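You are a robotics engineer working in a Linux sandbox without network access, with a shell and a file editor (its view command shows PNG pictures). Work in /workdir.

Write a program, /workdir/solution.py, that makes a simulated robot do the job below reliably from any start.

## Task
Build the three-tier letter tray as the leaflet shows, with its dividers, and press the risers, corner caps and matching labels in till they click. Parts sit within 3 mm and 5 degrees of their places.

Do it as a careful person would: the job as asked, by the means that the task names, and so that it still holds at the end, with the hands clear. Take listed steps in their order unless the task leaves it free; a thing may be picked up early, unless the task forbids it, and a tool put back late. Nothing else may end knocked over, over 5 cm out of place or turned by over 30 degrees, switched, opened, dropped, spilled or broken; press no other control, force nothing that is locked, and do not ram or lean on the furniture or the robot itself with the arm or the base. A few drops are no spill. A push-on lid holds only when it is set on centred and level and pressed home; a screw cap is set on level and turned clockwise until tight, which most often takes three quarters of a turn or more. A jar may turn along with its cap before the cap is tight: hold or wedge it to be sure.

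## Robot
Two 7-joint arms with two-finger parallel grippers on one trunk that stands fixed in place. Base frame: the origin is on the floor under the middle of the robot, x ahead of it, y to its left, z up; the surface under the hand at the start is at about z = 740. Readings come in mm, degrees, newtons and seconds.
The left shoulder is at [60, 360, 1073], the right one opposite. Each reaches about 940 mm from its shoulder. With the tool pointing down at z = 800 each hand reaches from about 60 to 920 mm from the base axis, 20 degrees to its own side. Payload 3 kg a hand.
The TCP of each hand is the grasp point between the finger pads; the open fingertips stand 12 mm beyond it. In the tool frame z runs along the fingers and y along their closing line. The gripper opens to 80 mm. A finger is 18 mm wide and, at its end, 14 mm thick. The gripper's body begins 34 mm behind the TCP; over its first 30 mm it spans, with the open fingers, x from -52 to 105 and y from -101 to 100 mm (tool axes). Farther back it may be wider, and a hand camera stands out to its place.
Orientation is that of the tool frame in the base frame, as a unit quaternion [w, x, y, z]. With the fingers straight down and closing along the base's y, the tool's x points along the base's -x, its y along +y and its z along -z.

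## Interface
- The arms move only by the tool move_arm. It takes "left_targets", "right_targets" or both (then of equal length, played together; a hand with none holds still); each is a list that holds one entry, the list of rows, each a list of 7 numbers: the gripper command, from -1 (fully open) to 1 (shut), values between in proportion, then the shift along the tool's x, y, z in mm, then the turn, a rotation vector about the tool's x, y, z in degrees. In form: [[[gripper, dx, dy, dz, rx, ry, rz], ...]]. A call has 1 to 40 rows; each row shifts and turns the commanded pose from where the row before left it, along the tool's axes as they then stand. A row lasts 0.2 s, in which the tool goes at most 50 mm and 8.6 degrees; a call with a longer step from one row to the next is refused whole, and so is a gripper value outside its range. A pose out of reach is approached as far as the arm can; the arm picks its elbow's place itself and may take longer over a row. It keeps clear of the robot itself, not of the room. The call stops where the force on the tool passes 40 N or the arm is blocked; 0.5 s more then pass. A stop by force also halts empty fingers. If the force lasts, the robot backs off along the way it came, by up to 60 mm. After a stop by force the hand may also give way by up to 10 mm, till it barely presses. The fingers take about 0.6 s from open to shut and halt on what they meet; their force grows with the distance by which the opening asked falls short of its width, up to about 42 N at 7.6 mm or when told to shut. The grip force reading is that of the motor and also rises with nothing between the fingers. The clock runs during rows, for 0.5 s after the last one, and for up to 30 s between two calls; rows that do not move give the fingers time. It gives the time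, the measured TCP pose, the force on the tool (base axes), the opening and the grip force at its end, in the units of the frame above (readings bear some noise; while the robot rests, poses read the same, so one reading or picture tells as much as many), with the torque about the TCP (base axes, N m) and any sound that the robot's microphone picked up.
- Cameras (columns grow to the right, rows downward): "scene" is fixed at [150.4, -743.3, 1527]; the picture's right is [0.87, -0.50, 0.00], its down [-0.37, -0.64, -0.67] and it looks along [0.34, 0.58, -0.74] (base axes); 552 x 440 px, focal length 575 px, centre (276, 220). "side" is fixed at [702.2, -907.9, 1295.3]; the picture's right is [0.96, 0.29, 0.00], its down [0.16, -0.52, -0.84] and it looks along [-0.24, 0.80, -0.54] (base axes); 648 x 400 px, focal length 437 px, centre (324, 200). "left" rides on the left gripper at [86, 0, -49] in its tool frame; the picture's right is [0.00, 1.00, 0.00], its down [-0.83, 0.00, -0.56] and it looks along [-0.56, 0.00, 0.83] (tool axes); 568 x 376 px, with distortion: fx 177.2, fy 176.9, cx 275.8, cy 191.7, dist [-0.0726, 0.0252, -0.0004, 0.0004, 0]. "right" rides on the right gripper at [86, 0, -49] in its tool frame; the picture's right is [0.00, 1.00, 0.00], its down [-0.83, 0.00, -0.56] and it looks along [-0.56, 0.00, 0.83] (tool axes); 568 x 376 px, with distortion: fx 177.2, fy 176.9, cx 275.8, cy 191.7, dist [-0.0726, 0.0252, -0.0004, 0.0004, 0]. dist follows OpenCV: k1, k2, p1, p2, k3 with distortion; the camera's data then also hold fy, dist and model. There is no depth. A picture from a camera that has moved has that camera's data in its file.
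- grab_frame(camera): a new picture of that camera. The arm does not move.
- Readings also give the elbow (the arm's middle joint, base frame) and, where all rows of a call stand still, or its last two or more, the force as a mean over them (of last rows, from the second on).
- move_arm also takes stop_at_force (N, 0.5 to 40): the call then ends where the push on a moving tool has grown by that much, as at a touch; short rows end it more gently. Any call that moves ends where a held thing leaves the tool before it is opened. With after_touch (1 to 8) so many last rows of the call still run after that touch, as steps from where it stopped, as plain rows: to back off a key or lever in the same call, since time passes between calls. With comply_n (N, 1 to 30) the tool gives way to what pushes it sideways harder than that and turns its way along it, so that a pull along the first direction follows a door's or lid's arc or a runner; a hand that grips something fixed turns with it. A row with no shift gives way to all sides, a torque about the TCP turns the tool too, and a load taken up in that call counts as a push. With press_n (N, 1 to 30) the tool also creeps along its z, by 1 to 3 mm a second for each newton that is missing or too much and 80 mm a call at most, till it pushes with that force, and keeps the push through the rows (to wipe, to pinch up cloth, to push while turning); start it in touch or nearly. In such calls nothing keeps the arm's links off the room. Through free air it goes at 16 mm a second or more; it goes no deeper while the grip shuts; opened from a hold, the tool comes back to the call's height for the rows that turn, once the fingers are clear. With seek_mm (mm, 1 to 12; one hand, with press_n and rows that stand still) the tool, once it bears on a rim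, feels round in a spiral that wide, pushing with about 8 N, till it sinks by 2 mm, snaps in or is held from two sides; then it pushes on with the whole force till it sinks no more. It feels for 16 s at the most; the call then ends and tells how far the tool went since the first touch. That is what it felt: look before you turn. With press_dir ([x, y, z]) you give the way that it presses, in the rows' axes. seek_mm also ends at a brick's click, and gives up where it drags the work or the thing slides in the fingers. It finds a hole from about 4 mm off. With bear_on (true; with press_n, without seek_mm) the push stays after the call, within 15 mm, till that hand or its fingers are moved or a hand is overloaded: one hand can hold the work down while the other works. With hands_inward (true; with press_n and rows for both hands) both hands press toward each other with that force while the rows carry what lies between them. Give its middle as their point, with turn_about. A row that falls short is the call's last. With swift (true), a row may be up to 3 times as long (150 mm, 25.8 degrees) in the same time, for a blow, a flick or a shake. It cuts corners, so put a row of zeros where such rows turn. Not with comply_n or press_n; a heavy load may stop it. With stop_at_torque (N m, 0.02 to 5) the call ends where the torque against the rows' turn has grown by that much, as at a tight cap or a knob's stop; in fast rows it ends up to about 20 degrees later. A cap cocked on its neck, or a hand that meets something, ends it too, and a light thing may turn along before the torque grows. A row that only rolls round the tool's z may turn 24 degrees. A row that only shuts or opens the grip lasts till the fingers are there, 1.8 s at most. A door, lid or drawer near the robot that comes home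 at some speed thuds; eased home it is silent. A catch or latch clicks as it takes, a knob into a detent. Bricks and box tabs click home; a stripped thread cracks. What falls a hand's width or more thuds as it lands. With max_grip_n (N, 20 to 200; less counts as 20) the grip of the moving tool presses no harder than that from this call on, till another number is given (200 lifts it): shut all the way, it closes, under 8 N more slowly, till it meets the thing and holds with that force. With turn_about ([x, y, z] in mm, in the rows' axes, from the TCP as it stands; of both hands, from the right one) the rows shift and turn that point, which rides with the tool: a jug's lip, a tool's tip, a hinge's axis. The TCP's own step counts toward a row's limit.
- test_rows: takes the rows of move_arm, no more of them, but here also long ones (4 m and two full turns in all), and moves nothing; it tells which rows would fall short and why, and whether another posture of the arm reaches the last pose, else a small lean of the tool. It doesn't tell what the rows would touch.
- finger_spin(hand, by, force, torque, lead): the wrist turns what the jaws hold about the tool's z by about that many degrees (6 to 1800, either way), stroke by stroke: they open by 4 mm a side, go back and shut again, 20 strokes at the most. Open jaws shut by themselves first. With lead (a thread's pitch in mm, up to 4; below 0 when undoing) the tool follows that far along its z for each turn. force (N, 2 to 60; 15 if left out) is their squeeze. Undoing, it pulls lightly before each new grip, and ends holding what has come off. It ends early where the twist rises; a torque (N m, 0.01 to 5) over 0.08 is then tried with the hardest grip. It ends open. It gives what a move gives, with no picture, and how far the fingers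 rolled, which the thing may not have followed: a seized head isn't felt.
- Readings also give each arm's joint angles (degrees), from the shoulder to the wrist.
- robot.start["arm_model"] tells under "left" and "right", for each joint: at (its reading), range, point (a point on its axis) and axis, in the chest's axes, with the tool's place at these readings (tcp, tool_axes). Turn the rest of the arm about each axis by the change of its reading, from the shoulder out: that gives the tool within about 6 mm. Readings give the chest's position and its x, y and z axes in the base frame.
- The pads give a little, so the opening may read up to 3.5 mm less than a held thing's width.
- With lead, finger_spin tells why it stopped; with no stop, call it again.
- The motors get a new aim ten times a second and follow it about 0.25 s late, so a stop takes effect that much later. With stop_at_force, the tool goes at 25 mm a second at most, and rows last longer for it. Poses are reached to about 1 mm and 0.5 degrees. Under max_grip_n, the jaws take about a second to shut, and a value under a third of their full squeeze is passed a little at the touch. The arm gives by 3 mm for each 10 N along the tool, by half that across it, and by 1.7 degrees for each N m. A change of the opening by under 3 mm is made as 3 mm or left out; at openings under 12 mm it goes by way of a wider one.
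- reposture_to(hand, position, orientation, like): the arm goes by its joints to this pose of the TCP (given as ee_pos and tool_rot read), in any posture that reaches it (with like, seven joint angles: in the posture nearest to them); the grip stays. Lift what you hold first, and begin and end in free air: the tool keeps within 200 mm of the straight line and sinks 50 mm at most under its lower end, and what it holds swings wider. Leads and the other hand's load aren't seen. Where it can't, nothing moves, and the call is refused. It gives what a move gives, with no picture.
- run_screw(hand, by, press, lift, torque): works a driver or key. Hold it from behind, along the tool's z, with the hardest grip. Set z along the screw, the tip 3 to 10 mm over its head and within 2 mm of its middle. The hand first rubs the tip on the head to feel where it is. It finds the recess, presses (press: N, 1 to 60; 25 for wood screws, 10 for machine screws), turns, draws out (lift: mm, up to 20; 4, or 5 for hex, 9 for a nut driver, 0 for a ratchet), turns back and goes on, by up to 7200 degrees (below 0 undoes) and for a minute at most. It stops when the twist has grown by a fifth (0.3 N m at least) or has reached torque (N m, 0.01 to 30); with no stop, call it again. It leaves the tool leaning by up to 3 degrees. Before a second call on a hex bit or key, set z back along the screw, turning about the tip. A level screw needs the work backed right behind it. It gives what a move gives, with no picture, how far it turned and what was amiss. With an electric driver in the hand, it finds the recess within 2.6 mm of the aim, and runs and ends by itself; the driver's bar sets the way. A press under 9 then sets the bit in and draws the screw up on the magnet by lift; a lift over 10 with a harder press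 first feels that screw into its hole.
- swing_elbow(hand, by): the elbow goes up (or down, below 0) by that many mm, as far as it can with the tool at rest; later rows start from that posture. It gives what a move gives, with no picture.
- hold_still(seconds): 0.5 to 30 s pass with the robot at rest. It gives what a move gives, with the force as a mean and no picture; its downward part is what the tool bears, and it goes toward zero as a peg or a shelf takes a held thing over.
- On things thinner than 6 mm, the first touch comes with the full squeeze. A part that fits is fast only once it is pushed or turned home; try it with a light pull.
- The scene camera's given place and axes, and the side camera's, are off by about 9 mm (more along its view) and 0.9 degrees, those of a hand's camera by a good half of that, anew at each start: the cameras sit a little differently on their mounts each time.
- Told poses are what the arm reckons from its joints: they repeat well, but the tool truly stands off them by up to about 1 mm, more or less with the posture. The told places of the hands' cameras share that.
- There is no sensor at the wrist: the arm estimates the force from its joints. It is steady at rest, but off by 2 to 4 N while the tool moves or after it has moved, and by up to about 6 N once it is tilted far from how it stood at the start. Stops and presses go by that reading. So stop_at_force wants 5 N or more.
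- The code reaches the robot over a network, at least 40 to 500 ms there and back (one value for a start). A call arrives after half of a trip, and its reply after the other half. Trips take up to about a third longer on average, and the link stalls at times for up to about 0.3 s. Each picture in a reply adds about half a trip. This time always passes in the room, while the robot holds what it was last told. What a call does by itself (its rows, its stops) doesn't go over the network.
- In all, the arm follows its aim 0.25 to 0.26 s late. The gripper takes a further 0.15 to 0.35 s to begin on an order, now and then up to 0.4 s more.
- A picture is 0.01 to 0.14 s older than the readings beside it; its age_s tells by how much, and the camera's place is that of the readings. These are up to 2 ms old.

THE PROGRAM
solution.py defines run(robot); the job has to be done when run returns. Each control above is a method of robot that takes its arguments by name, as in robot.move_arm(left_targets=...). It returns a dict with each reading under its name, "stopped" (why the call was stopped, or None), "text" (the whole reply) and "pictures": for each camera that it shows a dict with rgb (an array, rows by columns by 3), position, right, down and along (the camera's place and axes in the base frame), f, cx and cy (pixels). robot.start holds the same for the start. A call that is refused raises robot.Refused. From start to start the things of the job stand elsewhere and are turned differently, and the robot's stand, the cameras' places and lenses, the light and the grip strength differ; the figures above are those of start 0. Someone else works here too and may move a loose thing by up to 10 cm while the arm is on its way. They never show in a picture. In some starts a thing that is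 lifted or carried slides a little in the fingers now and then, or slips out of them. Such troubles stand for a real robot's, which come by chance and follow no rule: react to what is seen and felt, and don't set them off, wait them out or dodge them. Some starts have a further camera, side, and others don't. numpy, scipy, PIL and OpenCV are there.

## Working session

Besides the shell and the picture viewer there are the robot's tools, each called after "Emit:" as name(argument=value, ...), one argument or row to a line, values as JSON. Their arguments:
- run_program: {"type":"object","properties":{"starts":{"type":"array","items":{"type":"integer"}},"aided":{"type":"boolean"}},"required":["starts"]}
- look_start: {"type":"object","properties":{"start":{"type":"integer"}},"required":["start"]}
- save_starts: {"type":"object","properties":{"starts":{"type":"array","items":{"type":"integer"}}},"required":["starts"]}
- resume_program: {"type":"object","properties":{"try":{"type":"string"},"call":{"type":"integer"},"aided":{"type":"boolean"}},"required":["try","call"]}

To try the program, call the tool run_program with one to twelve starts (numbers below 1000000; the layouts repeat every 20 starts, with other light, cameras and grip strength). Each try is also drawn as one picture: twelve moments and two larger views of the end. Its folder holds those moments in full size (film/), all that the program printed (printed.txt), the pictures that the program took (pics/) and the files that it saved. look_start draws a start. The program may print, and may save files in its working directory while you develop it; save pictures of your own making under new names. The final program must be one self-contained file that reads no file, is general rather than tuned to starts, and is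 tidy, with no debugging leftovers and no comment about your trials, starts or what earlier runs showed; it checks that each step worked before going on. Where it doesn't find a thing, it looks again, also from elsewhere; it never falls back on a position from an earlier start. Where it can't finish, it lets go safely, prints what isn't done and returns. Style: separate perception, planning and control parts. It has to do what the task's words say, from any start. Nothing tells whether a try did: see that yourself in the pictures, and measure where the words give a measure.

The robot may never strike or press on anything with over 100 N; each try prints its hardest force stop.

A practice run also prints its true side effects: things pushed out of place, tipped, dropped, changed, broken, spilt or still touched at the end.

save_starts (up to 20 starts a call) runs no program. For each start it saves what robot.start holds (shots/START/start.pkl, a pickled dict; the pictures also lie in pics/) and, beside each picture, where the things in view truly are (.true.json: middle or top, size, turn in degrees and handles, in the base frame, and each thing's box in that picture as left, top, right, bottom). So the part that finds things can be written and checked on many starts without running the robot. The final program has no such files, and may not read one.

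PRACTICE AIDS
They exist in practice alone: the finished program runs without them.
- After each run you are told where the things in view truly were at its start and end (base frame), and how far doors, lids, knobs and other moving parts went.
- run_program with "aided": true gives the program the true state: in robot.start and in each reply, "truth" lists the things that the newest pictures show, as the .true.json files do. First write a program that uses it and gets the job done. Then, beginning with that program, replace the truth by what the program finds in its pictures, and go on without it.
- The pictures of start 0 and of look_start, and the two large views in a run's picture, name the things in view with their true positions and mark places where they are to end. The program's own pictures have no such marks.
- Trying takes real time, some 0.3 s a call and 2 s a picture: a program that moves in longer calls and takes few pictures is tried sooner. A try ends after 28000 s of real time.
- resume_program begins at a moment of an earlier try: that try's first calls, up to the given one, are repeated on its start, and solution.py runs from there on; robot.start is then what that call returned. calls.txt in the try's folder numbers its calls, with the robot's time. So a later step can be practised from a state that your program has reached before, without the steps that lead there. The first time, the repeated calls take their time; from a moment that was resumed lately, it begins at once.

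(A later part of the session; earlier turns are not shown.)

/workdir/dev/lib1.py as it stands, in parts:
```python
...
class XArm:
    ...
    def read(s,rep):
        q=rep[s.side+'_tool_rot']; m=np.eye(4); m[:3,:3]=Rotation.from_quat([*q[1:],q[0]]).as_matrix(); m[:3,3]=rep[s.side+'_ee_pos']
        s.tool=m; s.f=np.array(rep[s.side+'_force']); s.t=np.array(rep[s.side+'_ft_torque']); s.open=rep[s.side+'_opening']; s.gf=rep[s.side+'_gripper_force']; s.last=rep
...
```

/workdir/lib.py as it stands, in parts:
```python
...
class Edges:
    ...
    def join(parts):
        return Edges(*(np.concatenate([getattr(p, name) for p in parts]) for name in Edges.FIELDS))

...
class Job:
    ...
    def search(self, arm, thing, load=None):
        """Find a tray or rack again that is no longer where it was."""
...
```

View /workdir/v/a.png

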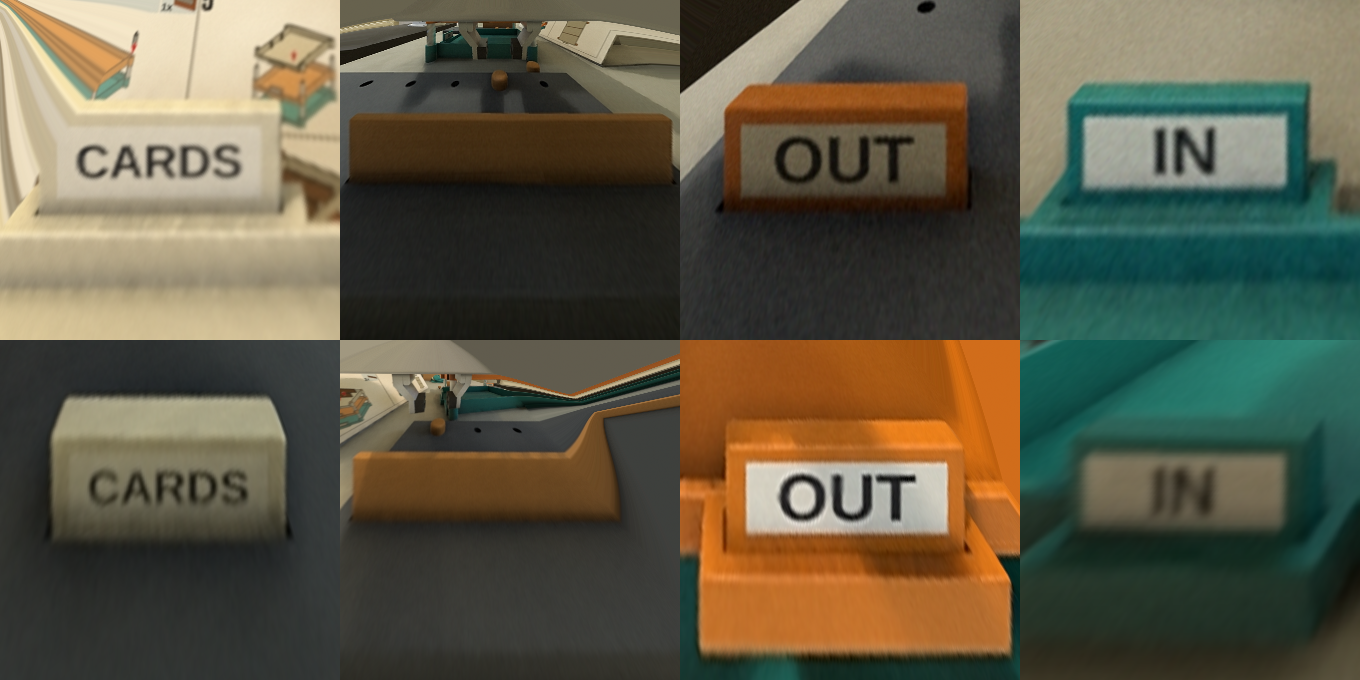

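```bash
cd /workdir
python - <<'E'
import re,glob,numpy as np,collections
R=collections.defaultdict(list)
for f in sorted(glob.glob('runs/019_start*/log.txt')):
    seq=None
    for l in open(f):
        if 'TOOK' in l:
            n=l.split('TOOK ')[1].split(' [')[0].split()[-1]; seq=[]; R[n].append(seq)
        m=re.search(r'touch \[.*?\] -> \[(.*?)\]',l)
        if m: seq.append('t%.1f'%float(m[1].split()[2]))
        m=re.search(r'press \((\d+),\) (\w+) \[(.*?)\]',l)
        if m: seq.append(('C' if m[2]=='True' else 'p')+'%.1f'%float(m[3].split()[2]))
for n,L in R.items():
    print(n,len(L))
    if n=='riser':
        print(np.sort([float(s[0][1:]) for s in L if len(s)==2]).tolist()); print(np.percentile([float(s[-1][1:]) for s in L if s and s[-1][0]=='C'],[0,10,50,90,100]))
        L=[s for s in L if len(s)!=2]
    print(' | '.join(' '.join(s[:7]) for s in L))
E
sed -n '/^22[0-9] /p' runs/019_start17/joints.txt | cut -c1-150; grep -B4 -A1 "reach" runs/019_start17/log.txt | cut -c1-250 | head -12
```

```text
label 24
t7.2 t1.3 p1.1 C-0.4 | t6.0 C-1.3 | t5.0 C-2.3 | t0.7 C-0.7 | t1.2 C-0.2 | t6.5 p1.3 p1.3 p0.2 t7.4 t7.2 t7.6 | t5.3 p-0.5 C-1.6 | t6.2 C-1.0 | t6.8 C-0.3 | t5.9 p5.6 C-1.4 | t0.1 C-1.2 | t6.8 p6.4 C-0.3 | t6.7 C-1.4 | t5.7 C-1.4 | t0.1 p0.0 C-1.2 | t6.1 p-0.1 C-1.5 | t-0.2 C-1.6 | t6.8 p6.4 C-0.8 | t0.6 p0.3 C-0.7 | t7.2 t6.8 C-0.8 | t0.5 C-1.2 | t5.5 C-1.5 | t7.0 t6.5 p5.5 C-0.8 | t6.2 C-0.8
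riser 72
[-0.6, -0.5, -0.5, -0.4, -0.3, -0.3, -0.2, -0.2, -0.1, -0.1, -0.1, -0.1, -0.1, -0.0, -0.0, 0.1, 0.1, 0.1, 0.2, 0.2, 0.2, 0.2, 0.3, 0.3, 0.3, 0.3, 0.3, 0.3, 0.4, 0.4, 0.4, 0.4, 0.4, 0.4, 0.5, 0.5, 0.6, 0.6, 0.6, 0.7, 0.8, 0.8, 0.8, 0.8, 0.9, 0.9, 0.9, 1.0, 1.0, 5.0, 5.0, 5.2, 5.3, 5.3, 5.4, 5.4, 5.5, 5.8, 5.9, 5.9, 5.9, 6.0, 6.3, 6.5, 6.7, 6.8]
[-2.7  -1.79 -1.15 -0.6  -0.2 ]
t7.3 t0.9 C-0.3 | t6.5 p5.8 p-0.6 t4.8 p4.7 p4.7 t5.4 | t5.8 p5.5 p4.9 t5.8 p5.5 p4.6 t6.0 | t6.2 p6.4 p6.3 t6.2 p6.2 p-0.4 t6.6 | t7.0 p0.3 C-1.1 | t6.1 p5.8 p3.1 t-0.3 C-1.8
tray 18
t11.1 t5.5 p-0.5 | t1.3 p1.5 | t4.2 p2.2 t5.6 p4.0 | t-1.0 p-1.2 | t-0.4 p-0.6 |  | t2.7 p-0.1 | t-0.7 p-1.0 | t-0.1 p-0.2 | t1.3 p1.1 | t0.3 p-0.2 | t-0.7 p-0.8 | t0.0 p0.4 | t3.2 p1.0 | t-0.0 p0.1 | t-0.7 p-1.2 | t1.6 p1.3 | t0.1 p-0.3
cap 11
t4.7 p3.8 p-0.6 t5.5 p5.3 p3.9 t5.7 | t5.4 p5.1 p3.8 t5.1 p5.1 p4.0 t4.9 | t-1.2 C-2.7 | t4.8 p4.5 C-4.6 | t4.5 p4.0 p3.1 t3.8 p3.7 p2.9 t3.4 | t0.2 C-0.8 | t5.0 p4.9 p3.9 t4.8 p4.2 p3.6 t4.7 | t4.2 p4.0 p3.9 t4.0 p3.8 p3.6 t4.1 | t4.6 p4.1 p4.0 t4.0 p4.0 p3.9 t3.9 | t5.6 p5.6 p5.4 t5.4 p5.1 p5.0 t5.4 | t4.8 p2.2 p-5.1 t4.6 p4.4 p4.3 t4.7
divider 2
t22.6 p1.6 | t0.8 p0.3
220 move_arm [449, 96, 834, -15, 20, 45, 142, -33, 27, 69] [300, -620, 1060, -50, -34, 2, 153, 2, 61, -3]
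221 move_arm [449, 96, 864, -20, 15, 52, 143, -25, 30, 63] [300, -620, 1060, -50, -34, 2, 153, 2, 61, -3]
223 move_arm [301, 620, 1060, -51, -34, 4, 153, 2, 61, -4] [300, -620, 1060, -50, -34, 2, 153, 2, 61, -3]
224 reposture_to [300, 620, 1060, -51, -34, 4, 153, 2, 61, -4] [300, -620, 1060, -50, -34, 2, 153, 2, 61, -4]
225 move_arm [300, 620, 1060, -51, -34, 3, 153, 2, 61, -4] [323, -186, 951, -14, -99, 83, 174, 87, 76, -187]
226 move_arm [300, 620, 1060, -51, -34, 3, 153, 2, 61, -4] [299, -620, 1060, -117, -68, 56, 149, 50, 87, -46]
227 reposture_to [300, 620, 1060, -51, -34, 3, 153, 2, 61, -4] [300, -620, 1060, -50, -34, 2, 153, 1, 61, -3]
228 move_arm [300, 620, 1060, -51, -34, 3, 153, 2, 61, -4] [325, -131, 807, 41, 6, -1, 164, 0, 9, -139]
[207]   refit teal tray [-2.52 -0.03 -0.39 -0.03 -0.   -0.21] 0.62 66
[216]   touch [-0.18  0.11 11.55] -> [0.34 0.18 0.02] F [ 0.8 -1.3 -0.8] [11. -0. -0.] True
[218]   press (7,) False [0.47 0.5  0.44] F [-0.5  1.4 -1.9]
[222]   refit teal tray [ 0.71 -0.25  0.24 -0.13 -0.1   0.07] 0.70 270
[225]   # ['right hand out of reach, approached as far as the arm can: row 36 (row 36: joint 2, 4 at its end (1 is at the shoulder); short by 22.0 mm and 0.0 degrees)']
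[225] TROUBLE orange label the right arm was stopped: out of reach
[229]   refit rack [ 0.95 -0.25 -0.05 -0.05 -0.18 -0.1 ] 0.87 645
```

```bash
cd /workdir && python - <<'E'
import re,glob
for f in sorted(glob.glob('runs/019_start*/log.txt')):
    blocks=re.split(r'(?=\[\d+\] TOOK)',open(f).read())
    for b in blocks[1:]:
        n=b.split('TOOK ')[1].split(' [')[0]
        if n not in('cap',) and 'tray' not in n and b.count(' touch ')>2:
            L=[re.sub(r'\s+',' ',l) for l in b.split('\n')]
            print(f); print('\n'.join(l[:125] for l in L[:13]))
E
```

```text
runs/019_start10/log.txt
[290] TOOK riser [ 374.09 -132.53 754. ] right [30. 0. 0.] open 13.3 cpu 49
[292] held riser [-0.8 0.06 0.17 -0.09 0.1 0. ] 0.89 127
[292] refit orange tray [ 0.64 0.96 -0.66 -0.13 -0.04 -0.29] 0.87 485
[301] touch [-0.25 0.9 9.33] -> [-0.64 1.08 6.53] F [ 1.9 -0.2 0.8] [-20. -0. 0.] True
[303] press (20,) False [0.35 1.43 5.83] F [ 4. -0.6 4.1]
[306] press (26,) False [ 1.63 1.07 -0.56] F [ 1.5 -3. 8.4]
[309] held riser [ 7.21 0.12 -6.59 0.08 19.56 -0.02] 0.61 89
[309] refit orange tray [ 0.25 0.04 -0.46 -0.18 -0.17 -0.18] 0.84 386
[318] touch [ 0.75 -0.75 8.9 ] -> [ 0.26 -0.29 4.8 ] F [ 1. -0.7 2.5] [-20. -19. 0.] True
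[320] press (20,) False [0.26 0.19 4.7 ] F [-1.3 -0.4 6. ]
[323] press (26,) False [0.51 0.19 4.7 ] F [ 0.4 -0.7 5.1]
[326] held riser [ -4.43 -0.17 -0.79 -0. -11.45 0. ] 0.97 116
[326] refit orange tray [-0.43 0.78 -0.98 -0.12 -0.03 0.08] 0.78 435
runs/019_start12/log.txt
[211] TOOK orange label [ 322.05 -187.17 746. ] right [-0. 0. 0.] open 4.5 cpu 39
[213] held orange label [-1.5 0. 1.02 -0.33 -0.07 -0.18] 0.86 131
[213] refit orange tray [ 0.22 -0.24 -0.28 -0.11 0.04 -0.02] 0.92 298
[222] touch [-0.68 0.18 9.48] -> [-0.62 -0.61 6.48] F [-1.1 2. -1.8] [86. 0. 0.] True
[224] press (15,) False [ 2.01 -0.97 1.28] F [-2.4 7.3 5.4]
[227] press (20,) False [ 1.32 -0.64 1.29] F [-3. 4.2 5.1]
[230] press (26,) False [ 1.01 -0.87 0.19] F [-2.9 3.4 7.3]
[233] held orange label [ 4.9 -0.38 -3.28 0.77 10.89 0.47] 0.77 115
[233] refit orange tray [-0.16 -0.29 -0.49 -0.15 0.03 -0.17] 0.87 269
[242] touch [-0.72 0.25 9.28] -> [-0.02 0.4 7.38] F [-1.6 1.4 -0.7] [ 86. -11. 1.] True
[244] held orange label [ 0.22 -0.41 -0.1 0.71 -0.03 0.06] 0.68 102
[244] refit orange tray [ 0.03 0.13 -0.54 -0.11 0.06 0.03] 0.75 231
[252] touch [ 0.88 -0.07 9.22] -> [1.15 0.35 7.22] F [-2.3 -0.6 -1.5] [ 86. -11. 1.] True
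runs/019_start14/log.txt
[321] TOOK riser [374.77 124.32 754. ] left [-45. -12. -0.] open 13.3 cpu 54
[323] held riser [-0.8 -0.04 0.83 -0.11 -0.38 0. ] 0.78 116
[323] refit orange tray [-1.44 0.79 -0.45 -0.17 0.01 0.13] 1.00 145
[332] touch [0.35 0.33 8.85] -> [0.45 0.03 5.85] F [2.4 1.8 0. ] [-38. -12. -0.] True
[334] press (20,) False [ 2.62 -0.37 5.45] F [ 4.7 2. 11.2]
[337] press (26,) False [ 3.2 -0.5 4.86] F [ 4.7 -2. 14. ]
[340] held riser [ 1.84 0.1 -1.24 -0.07 3.53 0. ] 0.81 121
[340] refit orange tray [ 0.06 0.13 -1.14 -0.19 0.05 0.08] 0.92 106
[349] touch [-0.38 0.63 9.79] -> [-0.47 0.33 5.79] F [-0.5 0.8 -0.4] [-37. -15. -0.] True
[351] press (20,) False [ 1.58 -0.03 5.49] F [ 1.2 1.3 12.4]
[354] press (26,) False [ 3.5 -0.05 4.6 ] F [ 3.3 -1.9 13.3]
[357] held riser [ 2.21 -0.17 -1.72 0.2 4.89 -0.01] 0.70 103
[357] refit orange tray [-0.62 0.57 -0.74 -0.18 0.03 0. ] 0.89 96
runs/019_start16/log.txt
[307] TOOK riser [ 385.46 -122.93 754. ] right [ 29. -24. -0.] open 13.2 cpu 56
[309] held riser [-1.14 0.13 0.98 -0.17 -0.42 0.01] 0.91 136
[309] refit orange tray [-0.79 -1.31 -0.89 0.09 0.01 -0.29] 0.96 129
[318] touch [-0.62 0.17 8.75] -> [-0.5 0.02 6.25] F [ 1. -2.2 2.5] [ 50. -23. -0.] True
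[320] press (20,) False [ 0.7 -0.49 6.36] F [-0.6 0.2 12.2]
[323] press (26,) False [ 0.59 -0.29 6.26] F [ 0.2 -1. 13.1]
[326] held riser [ 0.27 -0.09 -0.36 0.18 0.95 -0.01] 0.95 143
[326] refit orange tray [ 0.83 0.52 -0.79 0.11 0.03 0.24] 0.88 107
[335] touch [-0.37 0.35 8.89] -> [-0.38 0.44 6.19] F [ 1.7 -0.3 1.1] [ 50. -24. -0.] True
[337] press (20,) False [0.97 0.9 6.2 ] F [-0.3 -0.2 10.9]
[340] press (26,) False [ 0.75 0.56 -0.4 ] F [3.9 1.7 5.4]
[343] held riser [ 0.43 0.03 -0.42 -0.05 1.3 0. ] 0.96 145
[343] refit orange tray [-2.5 -1.57 -0.83 0.2 -0.07 -0.4 ] 0.87 115
```

```bash
cd /workdir && python - <<'E'
import re,glob,numpy as np
np.set_printoptions(precision=2,suppress=True,linewidth=170)
A=lambda s:np.array(s.split(),float)
for kind in ('riser','label','cap'):
  D=[]
  for f in sorted(glob.glob('runs/019_start*/log.txt')):
    for b in re.split(r'(?=\[\d+\] TOOK)',open(f).read())[1:]:
        n=b.split('TOOK ')[1].split(' [')[0]
        if not n.endswith(kind): continue
        h=re.search(r'held .*?\[(.*?)\]',b); t=re.search(r'refit .*?\[(.*?)\]',b); m=re.search(r'touch \[(.*?)\] -> \[(.*?)\] F \[.*?\] \[(.*?)\]',b)
        if not(h and t and m): continue
        h,t,s0,s1,ang=A(h[1]),A(t[1]),A(m[1]),A(m[2]),A(m[3])
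        D.append([h[0],h[2],t[2],s0[0],s0[1],s1[0],s1[1],s1[2],ang[1],int(f.split('start')[1].split('/')[0])])
  D=np.array(D); D=D[np.abs(D[:,1])<5]
  print(kind,len(D),'mean',D.mean(0)[:7],'sd',D.std(0)[:7])
  ok=D[:,7]<3
  print(' in ',ok.sum(),D[ok].mean(0)[:7],D[ok].std(0)[:7]); print(' out',(~ok).sum(),D[~ok].mean(0)[:7],D[~ok].std(0)[:7])
  if kind=='riser':
    print('corr part z / tray dz',np.corrcoef(D[:,1],D[:,2])[0,1], 'sunk height vs part z, tray dz',np.linalg.lstsq(np.c_[D[ok][:,1:3],np.ones(ok.sum())],D[ok][:,7],rcond=None)[0],D[ok][:,7].std())
    from scipy.stats import mannwhitneyu
    for k in (-1,-.5,0,.5,1):
        row=[]
        for b in (-.6,-.3,0,.3,.6):
            e=D[:,1]+D[:,2]; r=np.hypot((D[:,3]+D[:,5])/2+k*(e-e.mean())+b,(D[:,4]+D[:,6])/2)
            row.append(mannwhitneyu(r[~ok],r[ok]).statistic/ok.sum()/(~ok).sum())
        print(k,np.array(row))
    for s in np.unique(D[:,9]): d=D[D[:,9]==s]; print(int(s),d[:,:3].mean(0),(d[:,7]<3).sum(),len(d))
E
```

```text
riser 71 mean [-0.62  0.28 -0.56 -0.04 -0.01  0.1   0.01] sd [0.41 0.36 0.43 0.34 0.37 0.34 0.4 ]
 in  48 [-0.62  0.25 -0.55  0.01 -0.01  0.13  0.02] [0.43 0.33 0.4  0.34 0.29 0.36 0.36]
 out 23 [-0.61  0.36 -0.58 -0.16  0.01  0.03 -0.01] [0.36 0.4  0.48 0.32 0.48 0.3  0.46]
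corr part z / tray dz -0.407161063378752 sunk height vs part z, tray dz [-0.77  0.34  0.65] 0.4210885674026572
-1 [0.64 0.63 0.59 0.53 0.48]
-0.5 [0.66 0.63 0.54 0.5  0.45]
0 [0.64 0.63 0.5  0.5  0.48]
0.5 [0.6  0.63 0.59 0.54 0.52]
1 [0.58 0.64 0.64 0.58 0.52]
7 [-0.57  0.33 -0.44] 5 8
9 [-0.74  0.34 -0.47] 5 8
10 [-0.65  0.1  -0.52] 4 8
11 [-0.86  0.36 -0.76] 4 4
12 [-0.82  0.19 -0.56] 6 8
13 [-0.45  0.11 -0.13] 3 4
14 [-0.61  0.38 -0.64] 5 8
15 [-0.52  0.23 -0.59] 6 7
16 [-0.39  0.42 -0.85] 5 8
17 [-0.61  0.32 -0.53] 5 8
label 24 mean [-0.32  0.6  -0.33 -0.06 -0.    0.1   0.02] sd [0.61 0.32 0.46 0.45 0.44 0.34 0.42]
 in  7 [-0.18  0.39 -0.47 -0.25  0.04 -0.    0.04] [0.67 0.36 0.46 0.48 0.2  0.22 0.31]
 out 17 [-0.38  0.68 -0.27  0.02 -0.02  0.15  0.01] [0.57 0.25 0.45 0.41 0.5  0.37 0.46]
cap 11 mean [-1.87  1.57 -1.32 -0.03  0.01 -0.06  0.17] sd [1.05 1.01 0.37 0.18 0.18 0.24 0.27]
 in  2 [-0.19 -0.02 -1.5  -0.26  0.17 -0.2   0.26] [0.79 0.97 0.19 0.17 0.03 0.32 0.05]
 out 9 [-2.25  1.92 -1.28  0.02 -0.02 -0.03  0.14] [0.66 0.59 0.39 0.15 0.18 0.2  0.29]
```

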